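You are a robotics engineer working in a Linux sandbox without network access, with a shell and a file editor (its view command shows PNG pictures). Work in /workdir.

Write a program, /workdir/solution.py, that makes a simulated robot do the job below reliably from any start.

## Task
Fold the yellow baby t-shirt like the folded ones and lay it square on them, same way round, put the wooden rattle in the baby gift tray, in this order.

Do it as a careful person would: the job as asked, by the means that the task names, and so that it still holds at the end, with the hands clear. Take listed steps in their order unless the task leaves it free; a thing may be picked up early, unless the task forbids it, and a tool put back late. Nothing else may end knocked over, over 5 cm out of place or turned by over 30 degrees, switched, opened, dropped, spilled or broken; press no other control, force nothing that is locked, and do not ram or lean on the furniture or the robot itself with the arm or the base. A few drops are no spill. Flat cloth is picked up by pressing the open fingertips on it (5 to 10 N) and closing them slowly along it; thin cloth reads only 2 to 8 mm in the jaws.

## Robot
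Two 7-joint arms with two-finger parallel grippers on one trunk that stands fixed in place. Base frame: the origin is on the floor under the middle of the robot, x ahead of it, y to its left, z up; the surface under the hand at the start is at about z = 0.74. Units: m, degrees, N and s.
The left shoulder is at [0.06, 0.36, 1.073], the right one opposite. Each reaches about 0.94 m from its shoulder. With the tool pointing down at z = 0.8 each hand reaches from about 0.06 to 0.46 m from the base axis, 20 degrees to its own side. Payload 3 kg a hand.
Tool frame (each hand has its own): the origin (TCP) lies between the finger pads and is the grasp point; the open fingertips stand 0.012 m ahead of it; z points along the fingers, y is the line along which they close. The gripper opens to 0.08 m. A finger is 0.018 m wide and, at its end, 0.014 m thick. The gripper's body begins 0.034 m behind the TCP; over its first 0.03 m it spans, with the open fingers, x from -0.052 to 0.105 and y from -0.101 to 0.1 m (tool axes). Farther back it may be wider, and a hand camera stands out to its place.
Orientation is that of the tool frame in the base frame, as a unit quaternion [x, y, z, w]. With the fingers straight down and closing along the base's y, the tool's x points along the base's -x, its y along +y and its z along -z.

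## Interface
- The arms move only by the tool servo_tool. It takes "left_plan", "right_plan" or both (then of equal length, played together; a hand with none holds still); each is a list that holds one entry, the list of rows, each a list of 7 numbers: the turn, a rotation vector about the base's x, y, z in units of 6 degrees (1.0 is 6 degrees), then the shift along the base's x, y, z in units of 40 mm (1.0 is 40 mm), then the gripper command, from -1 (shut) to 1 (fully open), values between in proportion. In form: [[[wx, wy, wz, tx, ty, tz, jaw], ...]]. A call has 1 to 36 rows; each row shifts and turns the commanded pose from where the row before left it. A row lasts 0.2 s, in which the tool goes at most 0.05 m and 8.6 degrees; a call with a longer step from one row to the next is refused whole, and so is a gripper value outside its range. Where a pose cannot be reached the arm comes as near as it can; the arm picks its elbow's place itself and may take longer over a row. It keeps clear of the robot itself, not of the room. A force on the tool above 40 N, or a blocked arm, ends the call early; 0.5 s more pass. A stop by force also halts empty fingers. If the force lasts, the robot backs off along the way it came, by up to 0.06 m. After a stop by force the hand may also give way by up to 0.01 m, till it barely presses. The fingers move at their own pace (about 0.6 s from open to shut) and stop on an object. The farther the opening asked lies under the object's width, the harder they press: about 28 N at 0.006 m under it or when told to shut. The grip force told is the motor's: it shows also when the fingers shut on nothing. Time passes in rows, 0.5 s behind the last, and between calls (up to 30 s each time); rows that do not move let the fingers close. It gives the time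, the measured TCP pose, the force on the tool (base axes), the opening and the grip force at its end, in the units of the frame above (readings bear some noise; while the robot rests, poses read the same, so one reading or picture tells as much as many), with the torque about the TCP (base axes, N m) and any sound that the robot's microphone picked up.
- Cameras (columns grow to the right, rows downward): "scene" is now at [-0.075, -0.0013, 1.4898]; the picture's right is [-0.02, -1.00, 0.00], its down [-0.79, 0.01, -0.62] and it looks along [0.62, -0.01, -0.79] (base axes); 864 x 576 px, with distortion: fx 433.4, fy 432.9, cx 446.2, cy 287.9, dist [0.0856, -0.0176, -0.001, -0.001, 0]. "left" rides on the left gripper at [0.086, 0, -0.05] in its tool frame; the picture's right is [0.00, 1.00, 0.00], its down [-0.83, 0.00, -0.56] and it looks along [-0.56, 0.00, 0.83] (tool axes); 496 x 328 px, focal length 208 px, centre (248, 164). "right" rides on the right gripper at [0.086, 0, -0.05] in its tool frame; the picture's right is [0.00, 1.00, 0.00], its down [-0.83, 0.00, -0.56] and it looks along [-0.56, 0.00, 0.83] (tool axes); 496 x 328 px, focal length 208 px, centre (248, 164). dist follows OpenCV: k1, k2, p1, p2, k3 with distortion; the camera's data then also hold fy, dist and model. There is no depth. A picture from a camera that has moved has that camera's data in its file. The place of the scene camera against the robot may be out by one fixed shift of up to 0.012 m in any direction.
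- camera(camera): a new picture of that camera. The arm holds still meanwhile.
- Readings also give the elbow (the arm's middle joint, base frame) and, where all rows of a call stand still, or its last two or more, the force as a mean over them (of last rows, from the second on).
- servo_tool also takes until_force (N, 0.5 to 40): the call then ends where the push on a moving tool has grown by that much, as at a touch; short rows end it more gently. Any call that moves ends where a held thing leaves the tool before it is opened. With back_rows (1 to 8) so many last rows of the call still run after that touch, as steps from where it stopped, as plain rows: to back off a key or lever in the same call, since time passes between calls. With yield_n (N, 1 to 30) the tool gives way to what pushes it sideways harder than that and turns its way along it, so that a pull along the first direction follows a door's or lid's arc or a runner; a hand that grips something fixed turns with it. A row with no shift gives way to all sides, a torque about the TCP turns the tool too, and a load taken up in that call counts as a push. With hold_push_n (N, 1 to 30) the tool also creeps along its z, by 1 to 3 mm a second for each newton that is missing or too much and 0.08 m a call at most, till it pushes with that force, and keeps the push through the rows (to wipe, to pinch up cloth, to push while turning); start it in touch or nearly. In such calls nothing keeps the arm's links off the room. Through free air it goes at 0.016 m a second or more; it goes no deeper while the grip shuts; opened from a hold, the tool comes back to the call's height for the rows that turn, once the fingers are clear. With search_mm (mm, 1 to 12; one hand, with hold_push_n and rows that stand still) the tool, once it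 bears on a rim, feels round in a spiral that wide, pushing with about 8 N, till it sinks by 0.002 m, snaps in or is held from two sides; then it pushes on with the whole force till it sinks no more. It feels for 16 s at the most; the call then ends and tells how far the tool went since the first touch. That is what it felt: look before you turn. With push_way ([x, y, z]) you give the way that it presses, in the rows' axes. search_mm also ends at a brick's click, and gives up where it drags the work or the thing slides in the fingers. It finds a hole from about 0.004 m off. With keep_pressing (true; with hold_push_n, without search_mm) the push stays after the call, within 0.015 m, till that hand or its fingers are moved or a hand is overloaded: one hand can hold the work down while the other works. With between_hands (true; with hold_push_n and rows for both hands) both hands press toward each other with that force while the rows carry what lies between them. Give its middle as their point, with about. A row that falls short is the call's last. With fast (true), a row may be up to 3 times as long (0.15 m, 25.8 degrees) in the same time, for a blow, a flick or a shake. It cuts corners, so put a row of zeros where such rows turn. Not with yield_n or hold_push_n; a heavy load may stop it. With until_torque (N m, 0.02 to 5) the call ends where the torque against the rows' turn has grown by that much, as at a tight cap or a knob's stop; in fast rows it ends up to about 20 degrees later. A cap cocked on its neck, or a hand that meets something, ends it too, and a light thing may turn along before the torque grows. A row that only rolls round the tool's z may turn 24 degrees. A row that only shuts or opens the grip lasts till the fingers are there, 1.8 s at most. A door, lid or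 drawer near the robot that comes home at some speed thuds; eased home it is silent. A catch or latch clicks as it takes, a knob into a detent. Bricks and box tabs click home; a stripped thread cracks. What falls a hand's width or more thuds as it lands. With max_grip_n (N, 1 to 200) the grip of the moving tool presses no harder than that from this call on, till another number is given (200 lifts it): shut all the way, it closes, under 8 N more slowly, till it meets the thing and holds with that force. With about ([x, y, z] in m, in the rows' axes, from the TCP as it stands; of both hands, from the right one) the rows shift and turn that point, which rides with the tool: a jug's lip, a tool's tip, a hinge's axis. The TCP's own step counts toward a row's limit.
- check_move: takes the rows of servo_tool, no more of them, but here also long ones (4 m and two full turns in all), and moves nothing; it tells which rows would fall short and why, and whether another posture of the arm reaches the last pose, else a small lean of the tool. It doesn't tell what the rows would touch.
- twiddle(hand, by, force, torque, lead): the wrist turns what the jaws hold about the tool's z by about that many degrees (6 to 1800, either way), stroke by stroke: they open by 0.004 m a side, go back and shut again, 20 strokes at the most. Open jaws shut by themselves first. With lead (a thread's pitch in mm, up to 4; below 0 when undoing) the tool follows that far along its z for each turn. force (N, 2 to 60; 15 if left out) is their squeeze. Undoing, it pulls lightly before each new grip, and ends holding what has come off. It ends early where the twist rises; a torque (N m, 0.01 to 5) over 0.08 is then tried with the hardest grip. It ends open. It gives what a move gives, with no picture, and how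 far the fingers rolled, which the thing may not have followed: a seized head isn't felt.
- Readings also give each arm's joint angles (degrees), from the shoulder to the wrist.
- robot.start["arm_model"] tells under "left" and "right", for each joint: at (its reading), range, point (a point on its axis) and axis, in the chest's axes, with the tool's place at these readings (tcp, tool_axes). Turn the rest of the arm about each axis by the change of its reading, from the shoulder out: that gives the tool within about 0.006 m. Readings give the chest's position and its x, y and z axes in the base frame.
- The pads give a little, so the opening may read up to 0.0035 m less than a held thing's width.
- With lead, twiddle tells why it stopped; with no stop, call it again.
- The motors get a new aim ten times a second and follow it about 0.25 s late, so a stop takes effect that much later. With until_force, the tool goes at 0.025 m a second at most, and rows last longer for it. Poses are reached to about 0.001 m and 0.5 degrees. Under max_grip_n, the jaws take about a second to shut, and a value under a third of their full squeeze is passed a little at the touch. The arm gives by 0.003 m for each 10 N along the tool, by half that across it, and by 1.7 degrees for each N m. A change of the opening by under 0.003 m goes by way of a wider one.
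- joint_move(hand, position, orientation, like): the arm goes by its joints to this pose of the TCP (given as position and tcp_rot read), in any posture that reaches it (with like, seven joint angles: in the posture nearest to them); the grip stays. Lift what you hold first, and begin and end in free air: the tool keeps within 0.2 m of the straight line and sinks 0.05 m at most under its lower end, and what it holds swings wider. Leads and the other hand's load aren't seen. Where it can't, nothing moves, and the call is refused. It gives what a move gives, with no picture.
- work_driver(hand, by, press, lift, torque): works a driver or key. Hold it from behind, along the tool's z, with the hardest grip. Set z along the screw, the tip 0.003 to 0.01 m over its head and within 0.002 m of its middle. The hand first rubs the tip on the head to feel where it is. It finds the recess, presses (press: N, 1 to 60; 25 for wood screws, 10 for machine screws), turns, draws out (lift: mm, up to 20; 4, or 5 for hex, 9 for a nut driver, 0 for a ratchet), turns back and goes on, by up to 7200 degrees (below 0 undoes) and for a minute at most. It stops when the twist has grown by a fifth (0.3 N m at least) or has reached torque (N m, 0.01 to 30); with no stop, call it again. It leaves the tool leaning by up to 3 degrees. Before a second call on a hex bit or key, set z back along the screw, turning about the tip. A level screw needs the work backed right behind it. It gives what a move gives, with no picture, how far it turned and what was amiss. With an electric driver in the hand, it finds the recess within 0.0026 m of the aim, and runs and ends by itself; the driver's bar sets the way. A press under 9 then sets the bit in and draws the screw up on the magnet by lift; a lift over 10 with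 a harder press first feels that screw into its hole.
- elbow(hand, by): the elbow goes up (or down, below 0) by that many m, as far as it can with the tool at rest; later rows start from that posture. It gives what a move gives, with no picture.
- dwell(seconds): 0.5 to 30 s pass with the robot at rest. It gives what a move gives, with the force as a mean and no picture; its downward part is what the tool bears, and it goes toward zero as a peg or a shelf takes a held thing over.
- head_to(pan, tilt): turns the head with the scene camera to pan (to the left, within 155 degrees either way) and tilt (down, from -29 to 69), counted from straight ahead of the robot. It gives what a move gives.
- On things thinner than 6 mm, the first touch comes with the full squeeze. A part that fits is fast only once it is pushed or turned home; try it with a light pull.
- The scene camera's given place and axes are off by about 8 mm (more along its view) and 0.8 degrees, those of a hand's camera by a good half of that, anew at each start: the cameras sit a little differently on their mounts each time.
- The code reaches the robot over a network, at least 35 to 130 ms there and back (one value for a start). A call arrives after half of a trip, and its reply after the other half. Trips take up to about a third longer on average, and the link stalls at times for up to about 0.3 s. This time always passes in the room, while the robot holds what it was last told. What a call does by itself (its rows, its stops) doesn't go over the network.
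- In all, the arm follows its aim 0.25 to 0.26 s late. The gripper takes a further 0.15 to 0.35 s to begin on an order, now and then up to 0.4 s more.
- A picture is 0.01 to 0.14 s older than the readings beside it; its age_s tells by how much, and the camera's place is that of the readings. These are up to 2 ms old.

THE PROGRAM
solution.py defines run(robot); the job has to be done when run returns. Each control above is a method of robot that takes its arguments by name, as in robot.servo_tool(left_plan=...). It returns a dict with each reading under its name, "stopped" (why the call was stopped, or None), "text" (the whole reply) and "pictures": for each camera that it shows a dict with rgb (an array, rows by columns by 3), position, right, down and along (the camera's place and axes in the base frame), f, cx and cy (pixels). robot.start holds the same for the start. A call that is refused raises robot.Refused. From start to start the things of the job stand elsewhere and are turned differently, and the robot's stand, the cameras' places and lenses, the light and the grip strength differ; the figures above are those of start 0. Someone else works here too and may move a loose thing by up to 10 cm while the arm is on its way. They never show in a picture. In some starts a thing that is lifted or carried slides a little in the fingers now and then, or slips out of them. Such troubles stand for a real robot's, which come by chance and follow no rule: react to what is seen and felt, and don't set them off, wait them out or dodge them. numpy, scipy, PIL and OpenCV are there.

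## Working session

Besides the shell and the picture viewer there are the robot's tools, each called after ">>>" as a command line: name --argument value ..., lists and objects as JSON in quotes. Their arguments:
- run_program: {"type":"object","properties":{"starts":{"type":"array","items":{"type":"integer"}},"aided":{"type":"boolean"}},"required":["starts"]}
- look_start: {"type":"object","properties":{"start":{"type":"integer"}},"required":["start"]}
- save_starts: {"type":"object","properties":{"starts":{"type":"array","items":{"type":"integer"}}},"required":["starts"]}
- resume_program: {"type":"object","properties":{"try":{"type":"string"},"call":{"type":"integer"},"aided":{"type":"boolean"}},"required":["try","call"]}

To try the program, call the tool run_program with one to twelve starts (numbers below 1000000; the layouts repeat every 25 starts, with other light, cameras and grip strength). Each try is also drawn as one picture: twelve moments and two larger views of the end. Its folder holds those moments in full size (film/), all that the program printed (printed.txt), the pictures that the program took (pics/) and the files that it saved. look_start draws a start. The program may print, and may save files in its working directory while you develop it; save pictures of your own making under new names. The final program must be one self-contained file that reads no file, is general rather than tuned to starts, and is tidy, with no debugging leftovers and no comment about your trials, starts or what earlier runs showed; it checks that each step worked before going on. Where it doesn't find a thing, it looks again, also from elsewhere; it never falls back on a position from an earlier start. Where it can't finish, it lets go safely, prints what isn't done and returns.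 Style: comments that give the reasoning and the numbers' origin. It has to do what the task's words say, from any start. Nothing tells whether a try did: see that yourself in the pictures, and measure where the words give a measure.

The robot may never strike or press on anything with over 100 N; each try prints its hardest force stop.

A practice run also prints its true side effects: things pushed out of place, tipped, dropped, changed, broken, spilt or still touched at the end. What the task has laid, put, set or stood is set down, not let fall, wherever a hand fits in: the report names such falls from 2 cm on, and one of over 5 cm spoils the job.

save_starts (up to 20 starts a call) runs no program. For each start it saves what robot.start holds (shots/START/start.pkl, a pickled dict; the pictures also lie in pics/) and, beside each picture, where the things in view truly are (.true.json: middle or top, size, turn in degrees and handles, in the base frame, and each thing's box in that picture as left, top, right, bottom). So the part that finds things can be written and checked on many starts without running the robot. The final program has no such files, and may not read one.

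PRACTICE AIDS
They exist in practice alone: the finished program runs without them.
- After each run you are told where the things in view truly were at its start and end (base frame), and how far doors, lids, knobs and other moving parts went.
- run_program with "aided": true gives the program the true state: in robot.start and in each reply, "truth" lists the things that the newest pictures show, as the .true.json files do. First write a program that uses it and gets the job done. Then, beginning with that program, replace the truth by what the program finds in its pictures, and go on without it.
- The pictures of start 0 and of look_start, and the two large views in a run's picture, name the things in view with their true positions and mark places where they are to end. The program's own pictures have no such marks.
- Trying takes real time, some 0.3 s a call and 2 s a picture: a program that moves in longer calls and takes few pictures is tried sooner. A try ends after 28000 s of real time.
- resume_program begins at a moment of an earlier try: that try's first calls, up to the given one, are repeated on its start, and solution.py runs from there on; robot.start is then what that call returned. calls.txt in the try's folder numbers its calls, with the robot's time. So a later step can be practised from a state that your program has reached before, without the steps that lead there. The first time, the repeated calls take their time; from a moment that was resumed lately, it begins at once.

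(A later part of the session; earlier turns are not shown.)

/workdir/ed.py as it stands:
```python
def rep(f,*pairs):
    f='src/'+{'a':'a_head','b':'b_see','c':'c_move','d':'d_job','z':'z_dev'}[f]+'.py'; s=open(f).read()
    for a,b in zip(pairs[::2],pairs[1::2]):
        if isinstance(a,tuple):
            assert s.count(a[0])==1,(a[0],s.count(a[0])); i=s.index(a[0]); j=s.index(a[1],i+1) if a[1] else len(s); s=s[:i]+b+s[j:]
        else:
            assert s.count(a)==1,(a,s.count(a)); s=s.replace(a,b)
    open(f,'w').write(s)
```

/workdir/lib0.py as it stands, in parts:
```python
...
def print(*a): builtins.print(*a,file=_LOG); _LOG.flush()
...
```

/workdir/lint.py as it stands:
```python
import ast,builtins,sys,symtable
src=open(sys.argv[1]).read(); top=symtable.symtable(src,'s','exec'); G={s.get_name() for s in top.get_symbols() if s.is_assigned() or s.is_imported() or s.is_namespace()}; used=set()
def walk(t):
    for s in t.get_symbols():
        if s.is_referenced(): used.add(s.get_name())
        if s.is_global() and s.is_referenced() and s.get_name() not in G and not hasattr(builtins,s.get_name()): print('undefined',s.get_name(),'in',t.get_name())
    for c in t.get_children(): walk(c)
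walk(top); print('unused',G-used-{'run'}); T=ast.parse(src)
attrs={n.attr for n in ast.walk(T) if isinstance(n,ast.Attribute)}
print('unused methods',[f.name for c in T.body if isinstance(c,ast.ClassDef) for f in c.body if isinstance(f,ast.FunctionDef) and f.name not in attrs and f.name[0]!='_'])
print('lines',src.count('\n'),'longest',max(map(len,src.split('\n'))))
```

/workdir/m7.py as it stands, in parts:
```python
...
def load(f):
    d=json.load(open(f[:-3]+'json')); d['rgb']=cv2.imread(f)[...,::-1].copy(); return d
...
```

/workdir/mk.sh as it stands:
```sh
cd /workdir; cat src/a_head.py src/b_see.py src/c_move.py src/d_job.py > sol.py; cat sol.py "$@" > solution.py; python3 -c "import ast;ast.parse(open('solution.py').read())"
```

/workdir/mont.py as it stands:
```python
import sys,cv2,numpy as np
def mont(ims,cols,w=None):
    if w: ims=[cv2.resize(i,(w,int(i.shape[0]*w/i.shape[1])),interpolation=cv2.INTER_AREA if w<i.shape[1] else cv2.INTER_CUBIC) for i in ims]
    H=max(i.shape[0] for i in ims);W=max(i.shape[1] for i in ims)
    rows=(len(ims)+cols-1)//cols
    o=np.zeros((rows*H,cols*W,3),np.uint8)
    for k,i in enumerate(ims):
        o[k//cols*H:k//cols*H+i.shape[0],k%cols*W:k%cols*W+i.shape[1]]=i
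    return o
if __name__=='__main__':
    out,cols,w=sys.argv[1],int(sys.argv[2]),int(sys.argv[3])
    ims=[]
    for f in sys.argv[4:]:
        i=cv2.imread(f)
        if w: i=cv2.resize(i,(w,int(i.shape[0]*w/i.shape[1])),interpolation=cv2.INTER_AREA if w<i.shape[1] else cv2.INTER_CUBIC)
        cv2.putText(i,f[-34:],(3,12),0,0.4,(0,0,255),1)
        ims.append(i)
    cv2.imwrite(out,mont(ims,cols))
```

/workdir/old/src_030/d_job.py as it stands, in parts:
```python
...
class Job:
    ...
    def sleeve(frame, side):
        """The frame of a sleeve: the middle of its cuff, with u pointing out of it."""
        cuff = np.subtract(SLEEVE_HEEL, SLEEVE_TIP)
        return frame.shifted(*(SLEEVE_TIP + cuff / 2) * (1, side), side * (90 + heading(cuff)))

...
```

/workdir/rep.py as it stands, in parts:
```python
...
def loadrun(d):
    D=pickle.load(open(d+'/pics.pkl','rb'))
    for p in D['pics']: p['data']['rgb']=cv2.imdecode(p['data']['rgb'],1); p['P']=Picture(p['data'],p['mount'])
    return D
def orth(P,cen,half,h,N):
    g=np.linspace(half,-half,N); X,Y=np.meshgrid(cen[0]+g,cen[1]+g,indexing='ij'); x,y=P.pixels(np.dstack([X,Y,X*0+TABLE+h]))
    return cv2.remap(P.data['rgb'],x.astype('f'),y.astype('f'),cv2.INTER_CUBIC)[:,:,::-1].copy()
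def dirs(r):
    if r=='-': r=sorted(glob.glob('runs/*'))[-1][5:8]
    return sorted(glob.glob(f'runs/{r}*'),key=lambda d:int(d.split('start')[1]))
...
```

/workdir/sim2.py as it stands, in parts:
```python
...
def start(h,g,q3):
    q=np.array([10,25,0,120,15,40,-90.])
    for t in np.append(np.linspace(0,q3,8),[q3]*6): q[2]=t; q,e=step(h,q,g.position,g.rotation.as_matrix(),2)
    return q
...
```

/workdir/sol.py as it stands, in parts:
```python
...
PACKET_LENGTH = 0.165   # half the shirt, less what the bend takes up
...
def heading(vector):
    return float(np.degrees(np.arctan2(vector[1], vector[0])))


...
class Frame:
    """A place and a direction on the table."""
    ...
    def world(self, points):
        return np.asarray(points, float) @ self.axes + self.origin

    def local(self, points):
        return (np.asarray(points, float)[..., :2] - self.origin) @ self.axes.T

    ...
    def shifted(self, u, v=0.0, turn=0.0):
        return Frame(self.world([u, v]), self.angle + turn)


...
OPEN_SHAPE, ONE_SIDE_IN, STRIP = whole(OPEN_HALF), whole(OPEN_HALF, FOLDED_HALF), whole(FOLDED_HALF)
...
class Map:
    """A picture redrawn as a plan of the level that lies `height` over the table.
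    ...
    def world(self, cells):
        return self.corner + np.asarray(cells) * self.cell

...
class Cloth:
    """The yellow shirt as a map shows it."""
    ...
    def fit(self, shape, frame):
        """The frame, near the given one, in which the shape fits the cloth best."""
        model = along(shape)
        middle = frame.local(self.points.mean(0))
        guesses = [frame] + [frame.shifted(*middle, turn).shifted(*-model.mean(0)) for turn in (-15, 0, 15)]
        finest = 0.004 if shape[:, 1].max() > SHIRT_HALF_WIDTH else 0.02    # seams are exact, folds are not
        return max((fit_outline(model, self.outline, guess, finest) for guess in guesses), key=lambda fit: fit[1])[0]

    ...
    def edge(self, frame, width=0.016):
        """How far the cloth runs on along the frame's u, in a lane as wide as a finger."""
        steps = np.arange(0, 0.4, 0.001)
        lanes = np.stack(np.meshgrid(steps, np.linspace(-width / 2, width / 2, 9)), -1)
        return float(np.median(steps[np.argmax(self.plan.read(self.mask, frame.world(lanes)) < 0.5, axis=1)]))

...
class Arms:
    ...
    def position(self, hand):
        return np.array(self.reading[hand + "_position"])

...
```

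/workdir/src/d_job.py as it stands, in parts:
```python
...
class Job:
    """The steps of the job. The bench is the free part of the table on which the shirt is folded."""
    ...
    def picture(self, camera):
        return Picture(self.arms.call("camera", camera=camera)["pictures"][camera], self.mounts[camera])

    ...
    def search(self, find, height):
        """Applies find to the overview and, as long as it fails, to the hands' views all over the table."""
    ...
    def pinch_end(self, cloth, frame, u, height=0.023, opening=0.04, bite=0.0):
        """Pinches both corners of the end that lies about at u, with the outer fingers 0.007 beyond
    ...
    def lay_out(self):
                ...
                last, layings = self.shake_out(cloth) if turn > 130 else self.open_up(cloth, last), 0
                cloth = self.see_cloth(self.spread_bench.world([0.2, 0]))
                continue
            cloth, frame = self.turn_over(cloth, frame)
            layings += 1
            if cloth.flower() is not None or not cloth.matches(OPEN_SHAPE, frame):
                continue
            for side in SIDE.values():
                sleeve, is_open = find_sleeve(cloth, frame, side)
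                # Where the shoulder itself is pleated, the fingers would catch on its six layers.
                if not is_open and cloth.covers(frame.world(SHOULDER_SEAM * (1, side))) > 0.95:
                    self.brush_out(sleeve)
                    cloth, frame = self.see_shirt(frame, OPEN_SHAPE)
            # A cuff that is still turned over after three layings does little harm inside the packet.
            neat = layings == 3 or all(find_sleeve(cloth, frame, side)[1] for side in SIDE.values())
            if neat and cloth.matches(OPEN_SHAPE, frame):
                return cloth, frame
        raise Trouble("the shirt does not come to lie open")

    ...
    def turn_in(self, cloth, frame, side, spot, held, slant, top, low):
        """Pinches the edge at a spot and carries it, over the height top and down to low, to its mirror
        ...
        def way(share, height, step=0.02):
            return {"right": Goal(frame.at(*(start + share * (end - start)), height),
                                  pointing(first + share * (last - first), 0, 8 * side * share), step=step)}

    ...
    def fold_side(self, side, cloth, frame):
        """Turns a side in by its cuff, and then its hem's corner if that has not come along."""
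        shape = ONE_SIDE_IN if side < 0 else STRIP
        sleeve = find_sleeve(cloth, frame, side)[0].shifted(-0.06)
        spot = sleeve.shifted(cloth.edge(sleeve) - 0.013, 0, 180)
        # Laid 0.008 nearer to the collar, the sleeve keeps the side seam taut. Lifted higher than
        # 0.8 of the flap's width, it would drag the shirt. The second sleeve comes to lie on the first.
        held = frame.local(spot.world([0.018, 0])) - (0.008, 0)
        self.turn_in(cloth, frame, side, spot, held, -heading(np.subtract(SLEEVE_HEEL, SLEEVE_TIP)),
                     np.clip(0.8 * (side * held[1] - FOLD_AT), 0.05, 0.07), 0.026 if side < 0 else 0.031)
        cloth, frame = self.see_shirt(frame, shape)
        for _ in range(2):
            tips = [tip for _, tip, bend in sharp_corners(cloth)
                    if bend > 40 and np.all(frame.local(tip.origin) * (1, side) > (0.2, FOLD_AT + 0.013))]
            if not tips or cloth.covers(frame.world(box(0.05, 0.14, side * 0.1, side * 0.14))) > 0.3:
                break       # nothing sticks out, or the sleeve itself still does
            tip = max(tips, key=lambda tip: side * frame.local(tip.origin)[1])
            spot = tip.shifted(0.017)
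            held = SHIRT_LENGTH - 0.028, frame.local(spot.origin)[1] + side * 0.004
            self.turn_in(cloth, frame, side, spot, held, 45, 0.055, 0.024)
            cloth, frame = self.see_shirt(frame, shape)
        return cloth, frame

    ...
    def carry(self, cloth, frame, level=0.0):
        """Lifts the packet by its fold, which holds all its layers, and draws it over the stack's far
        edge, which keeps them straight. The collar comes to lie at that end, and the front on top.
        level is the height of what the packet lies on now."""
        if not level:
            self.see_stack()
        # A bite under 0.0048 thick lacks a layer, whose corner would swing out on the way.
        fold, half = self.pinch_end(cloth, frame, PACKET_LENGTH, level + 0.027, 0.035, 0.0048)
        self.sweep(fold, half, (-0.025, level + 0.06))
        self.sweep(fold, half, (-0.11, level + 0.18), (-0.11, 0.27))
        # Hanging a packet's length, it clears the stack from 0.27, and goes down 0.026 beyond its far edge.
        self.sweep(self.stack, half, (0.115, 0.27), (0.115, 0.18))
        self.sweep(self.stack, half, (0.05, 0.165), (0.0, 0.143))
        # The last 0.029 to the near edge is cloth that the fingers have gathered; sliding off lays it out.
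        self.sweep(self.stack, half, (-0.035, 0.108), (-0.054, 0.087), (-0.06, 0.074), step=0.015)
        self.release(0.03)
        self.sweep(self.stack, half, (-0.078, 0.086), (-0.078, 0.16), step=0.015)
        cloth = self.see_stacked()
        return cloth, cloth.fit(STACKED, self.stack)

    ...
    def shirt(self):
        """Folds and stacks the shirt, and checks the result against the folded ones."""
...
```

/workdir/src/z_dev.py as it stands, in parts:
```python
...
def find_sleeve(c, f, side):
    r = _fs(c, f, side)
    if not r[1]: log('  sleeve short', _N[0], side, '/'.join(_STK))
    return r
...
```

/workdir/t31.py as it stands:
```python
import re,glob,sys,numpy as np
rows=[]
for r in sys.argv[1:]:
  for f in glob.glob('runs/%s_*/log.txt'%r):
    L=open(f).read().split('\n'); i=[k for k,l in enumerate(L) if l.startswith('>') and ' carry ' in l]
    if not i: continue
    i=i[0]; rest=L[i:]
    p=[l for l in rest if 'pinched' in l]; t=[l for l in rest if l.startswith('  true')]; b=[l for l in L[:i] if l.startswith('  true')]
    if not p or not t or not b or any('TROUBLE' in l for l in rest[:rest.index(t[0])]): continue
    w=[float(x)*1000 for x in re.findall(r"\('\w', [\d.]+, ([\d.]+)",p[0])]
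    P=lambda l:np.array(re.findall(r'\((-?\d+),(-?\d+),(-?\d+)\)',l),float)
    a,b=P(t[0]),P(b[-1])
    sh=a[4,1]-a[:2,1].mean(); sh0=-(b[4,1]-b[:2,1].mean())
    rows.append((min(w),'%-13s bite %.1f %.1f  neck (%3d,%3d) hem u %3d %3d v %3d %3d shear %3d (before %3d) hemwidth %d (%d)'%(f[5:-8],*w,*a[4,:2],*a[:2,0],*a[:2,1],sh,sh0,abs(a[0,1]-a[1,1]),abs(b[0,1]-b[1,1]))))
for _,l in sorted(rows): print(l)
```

```bash
cd /workdir && cp -r src old/src_054 && cat > p.py <<'E'
from ed import rep
rep('d','''        sleeve = find_sleeve(cloth, frame, side)[0].shifted(-0.06)
        spot = sleeve.shifted(cloth.edge(sleeve) - 0.013, 0, 180)
''','''        sleeve, is_open = find_sleeve(cloth, frame, side)
        spot = sleeve.shifted(cloth.edge(sleeve.shifted(-0.06)) - 0.06 - 0.013, 0, 180)
''','''        held = frame.local(spot.world([0.018, 0])) - (0.008, 0)
''','''        held = frame.local(spot.world([0.018 if is_open else 0.038, 0])) - (0.008, 0)
''')
E
python3 p.py; cat > mkres.py <<'E'
import pickle,sys,numpy as np
j=pickle.load(open('runs/%s/pics.pkl'%sys.argv[1],'rb'))['job']; am=pickle.load(open('shots/0/start.pkl','rb'))['arm_model']
def L(x): return {k:L(v) for k,v in x.items()} if isinstance(x,dict) else [L(v) for v in x] if isinstance(x,(list,tuple,np.ndarray)) else x if isinstance(x,str) else float(x)
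open('x.py','w').write('''
def _run(robot):
    J=%r
    if 'arm_model' not in robot.start: robot.start['arm_model']=%r
    job=Job(robot); job.mounts={k:np.array(v) for k,v in J['mounts'].items()}
    job.stack,job.tray,job.bench=(Frame(*J[k]) for k in ('stack','tray','bench')); job.spread_bench=job.bench
    cloth=Cloth(Map(job.picture('right'),0.008,job.bench.world([0.17,0]),0.3)); frame=cloth.fit(OPEN_SHAPE,job.bench)
    cloth,frame=job.fold_side(-1,cloth,frame)
    cloth,frame=job.fold_side(1,cloth,frame)
'''%(L(j),L(am)))
E
python3 mkres.py 054_start16 && bash mk.sh src/z_dev.py x.py
```

```text
(no output)
```

>>> resume_program --try "054_start16" --call 105 --aided true

```text
start 16: the program ran to its end; ended at 300 s after 38 calls; force stops 0; side effects: none; picture: runs/055_start16/film.png
truly, at the start (base frame, m): yellow baby t-shirt middle [0.478, -0.203, 0.761], its own corners (two of the hem, then the upper outer ends) [[0.406, -0.273, 0.742], [0.458, -0.265, 0.761], [0.559, -0.294, 0.743], [0.453, -0.106, 0.741]], the middle of its top edge [0.56, -0.243, 0.748], 27% lying open; wooden rattle middle [0.83, -0.116, 0.76], turned -175.0 degrees; tray top [0.52, 0.071, 0.745], turned -88.0 degrees; folded baby t-shirt middle [0.575, 0.071, 0.775], turned -88.0 degrees; folded baby t-shirt middle [0.577, 0.072, 0.755], turned -89.0 degrees; short lavender rose middle [0.574, 0.312, 0.754], turned 0.0 degrees; long lavender rose middle [0.696, 0.268, 0.754], turned 180.0 degrees; baby gift tray middle [0.52, 0.071, 0.751], turned -88.0 degrees; long lavender rose middle [0.696, 0.357, 0.754], turned 180.0 degrees; short lavender rose middle [0.574, 0.402, 0.754], turned 0.0 degrees; handle peg middle [0.565, -0.631, 0.771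], turned -90.0 degrees
truly, at the end (base frame, m): yellow baby t-shirt middle [0.501, -0.308, 0.748], its own corners (two of the hem, then the upper outer ends) [[0.656, -0.2, 0.746], [0.648, -0.264, 0.759], [0.4, -0.366, 0.756], [0.436, -0.383, 0.755]], the middle of its top edge [0.36, -0.368, 0.742], 49% lying open; wooden rattle middle [0.83, -0.116, 0.76], turned -175.0 degrees; tray top [0.52, 0.071, 0.745], turned -88.0 degrees; eight-sided vase middle [0.55, 0.64, 0.84], turned -68.0 degrees; stem grid middle [0.392, 0.64, 0.774], turned -68.0 degrees; long lavender rose middle [0.696, 0.357, 0.754], turned 180.0 degrees; short lavender rose middle [0.575, 0.522, 0.754], turned 0.0 degrees; short lavender rose middle [0.574, 0.462, 0.754], turned 0.0 degrees; short lavender rose middle [0.574, 0.402, 0.754], turned 0.0 degrees; long lavender rose middle [0.696, 0.268, 0.754], turned 180.0 degrees; short lavender rose middle [0.574, 0.312, 0.754], turned 0.0 degrees; handle peg middle [0.565, -0.631, 0.771], turned -90.0 degrees; bow collar middle [0.73, 0.64, 0.755], turned 90.0 degrees
```

```bash
cd /workdir && grep -E "true|^>|TROUBLE" runs/055_start16/log.txt; python3 rep.py 055 380 ':right' 2>&1 | tail -3; cat > t35.py <<'E'
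from rep import *
rows=[]
for r in sys.argv[1:]:
    D=loadrun(dirs(r)[0]); f=Frame(*D['job']['bench'])
    rows.append([orth(p['P'],f.world([.17,0]),0.23,0.008,340) for p in D['pics'] if p['P'].position[2]>1.08 and p['cam']=='right'][-5:])
cv2.imwrite('v/c.jpg',np.vstack([mont(r,5) for r in rows]))
E
python3 t35.py 055
```

```text
  true 1 (329,124,9) (343,-126,2) (99,-158,1) (61,183,8) (4,-30,2) top 0.021 0.96
> 1 fold_side F(0.348,-0.360,20.3)
> 1 turn_in F(0.348,-0.360,20.3) F(0.498,-0.473,138.6)
  true 11 (325,121,9) (294,-128,2) (36,-43,25) (53,168,8) (4,-44,2) top 0.037 0.75
> 12 turn_in F(0.351,-0.371,22.0) F(0.651,-0.365,122.1)
  true 22 (326,117,11) (310,-13,19) (48,-39,25) (54,169,8) (4,-44,2) top 0.027 0.7
> 22 fold_side F(0.353,-0.372,23.9)
> 22 turn_in F(0.353,-0.372,23.9) F(0.388,-0.170,261.6)
  true 38 (335,46,6) (310,-13,19) (43,-40,16) (73,-67,15) (4,-31,2) top 0.035 0.49
```

View /workdir/v/c.jpg

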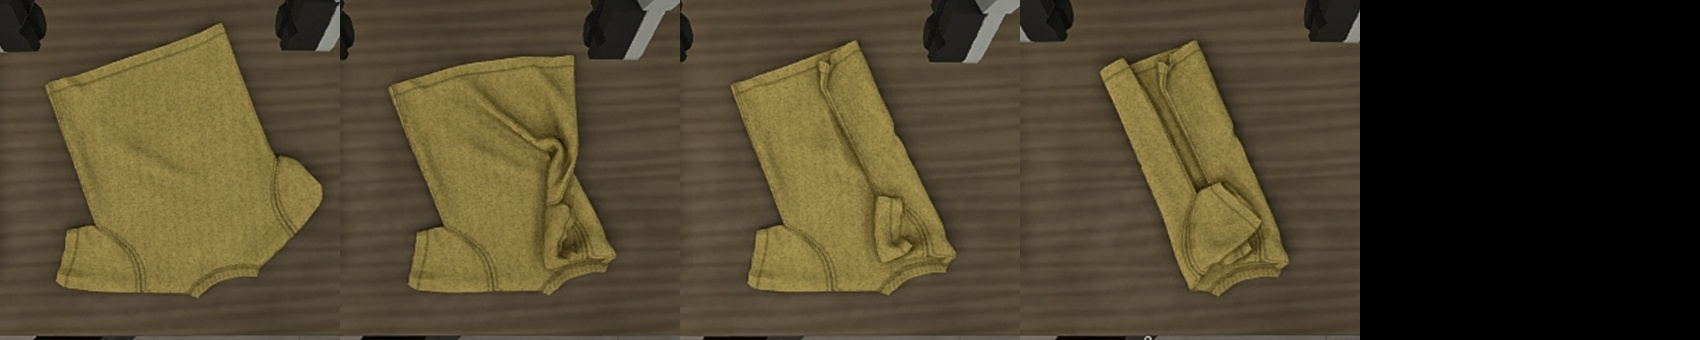

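```bash
cd /workdir && python3 t31.py 03{0..9} 04{0..9} 05{0..4} 2>/dev/null | python3 -c "
import sys,re,numpy as np
R=[]
for l in sys.stdin:
    m=re.search(r'bite ([\d.]+) ([\d.]+).*shear +(-?\d+) \(before +(-?\d+)\) hemwidth (\d+) \((\d+)',l); a=list(map(float,m.groups())); R.append((min(a[:2]),abs(a[2]+a[3]),a[4]-a[5]))
R=np.array(R)
for lo,hi in ((0,4),(4,4.8),(4.8,5.3),(5.3,5.8),(5.8,6.4),(6.4,7),(7,20)):
    s=R[(R[:,0]>=lo)&(R[:,0]<hi)]
    if len(s): print(lo,hi,len(s),'shear change mean %.0f max %.0f'%(s[:,1].mean(),s[:,1].max()),'widening mean %.0f max %.0f'%(s[:,2].mean(),s[:,2].max()))
"
```

```text
0 4 7 shear change mean 33 max 82 widening mean 18 max 56
4 4.8 3 shear change mean 19 max 47 widening mean 54 max 68
4.8 5.3 10 shear change mean 21 max 72 widening mean 28 max 100
5.3 5.8 16 shear change mean 14 max 55 widening mean 13 max 49
5.8 6.4 20 shear change mean 10 max 34 widening mean 24 max 72
6.4 7 23 shear change mean 13 max 30 widening mean 17 max 50
7 20 23 shear change mean 12 max 29 widening mean 13 max 46
```

```bash
cd /workdir && cp old/src_054/d_job.py src/d_job.py && cat > p.py <<'E'
from ed import rep
rep('d',('''        sleeve = find_sleeve(cloth, frame, side)[0].shifted(-0.06)
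''','''        self.turn_in(cloth, frame, side, spot, held, -heading('''),
'''        cuff, is_open = find_sleeve(cloth, frame, side)
        sleeve = cuff.shifted(-0.06)
        spot = sleeve.shifted(cloth.edge(sleeve) - 0.013, 0, 180)
        gathered = 0.018 if is_open else 0.033      # a doubled cuff draws more cloth between the fingers
        # Laid 0.008 nearer to the collar, the sleeve keeps the side seam taut. Lifted higher than
        # 0.8 of the flap's width, it would drag the shirt. The second sleeve comes to lie on the first.
        held = frame.local(spot.world([gathered, 0])) - (0.008, 0)
''',
'''        # A bite under 0.0048 thick lacks a layer, whose corner would swing out on the way.
        fold, half = self.pinch_end(cloth, frame, PACKET_LENGTH, level + 0.027, 0.035, 0.0048)
''','''        # All layers together read over 0.0053. The corner of one that is missed would swing out on the way.
        fold, half = self.pinch_end(cloth, frame, PACKET_LENGTH, level + 0.027, 0.035, 0.0053)
''')
E
python3 p.py && bash mk.sh && python3 lint.py solution.py && cmp sol.py solution.py && grep -nE "open\(|pickle|truth|print" solution.py; ls runs | sed 's/.*start//' | sort -nu | tr '\n' ' '
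```

```text
unused set()
unused methods []
lines 1245 longest 120
317:        shift by up to 0.015; the white print and what the dark fingers hide tell nothing."""
332:        """The middle of the white print on the front (0.06 across), or None."""
376:        # Its print sits off the middle, away from the collar.
520:    footprint = np.vstack([outline, outline * (1, 0.6), outline * (1, 0.2)])
530:        lacks = (2 * (0.03 - room(frame, footprint)),
540:    if room(best, footprint) < 0:
1028:                # hide the print, either will do.
1244:            print(f"Not done: {undone} ({reason}).")
0 1 2 3 4 5 6 7 8 9 10 11 15 16 17 18 19 20 21 22 23 24 25 26 27 28 29 30 31 32 33 34 35 36 37 38 39 41 43 44 46 47 48 50 51 52 53 54 55 56 57 61 62 63 64 81 100 200 202 203 204 206 208 209 210 211 212 301 303 304 305 306 308 309 310 312 314 400 401 402 403 405 406 407 408 410 411 412 414 430 455 480 1004 2005 3006 4013 9001 9002 9003 9007 50029 60030 700031 800038 
```

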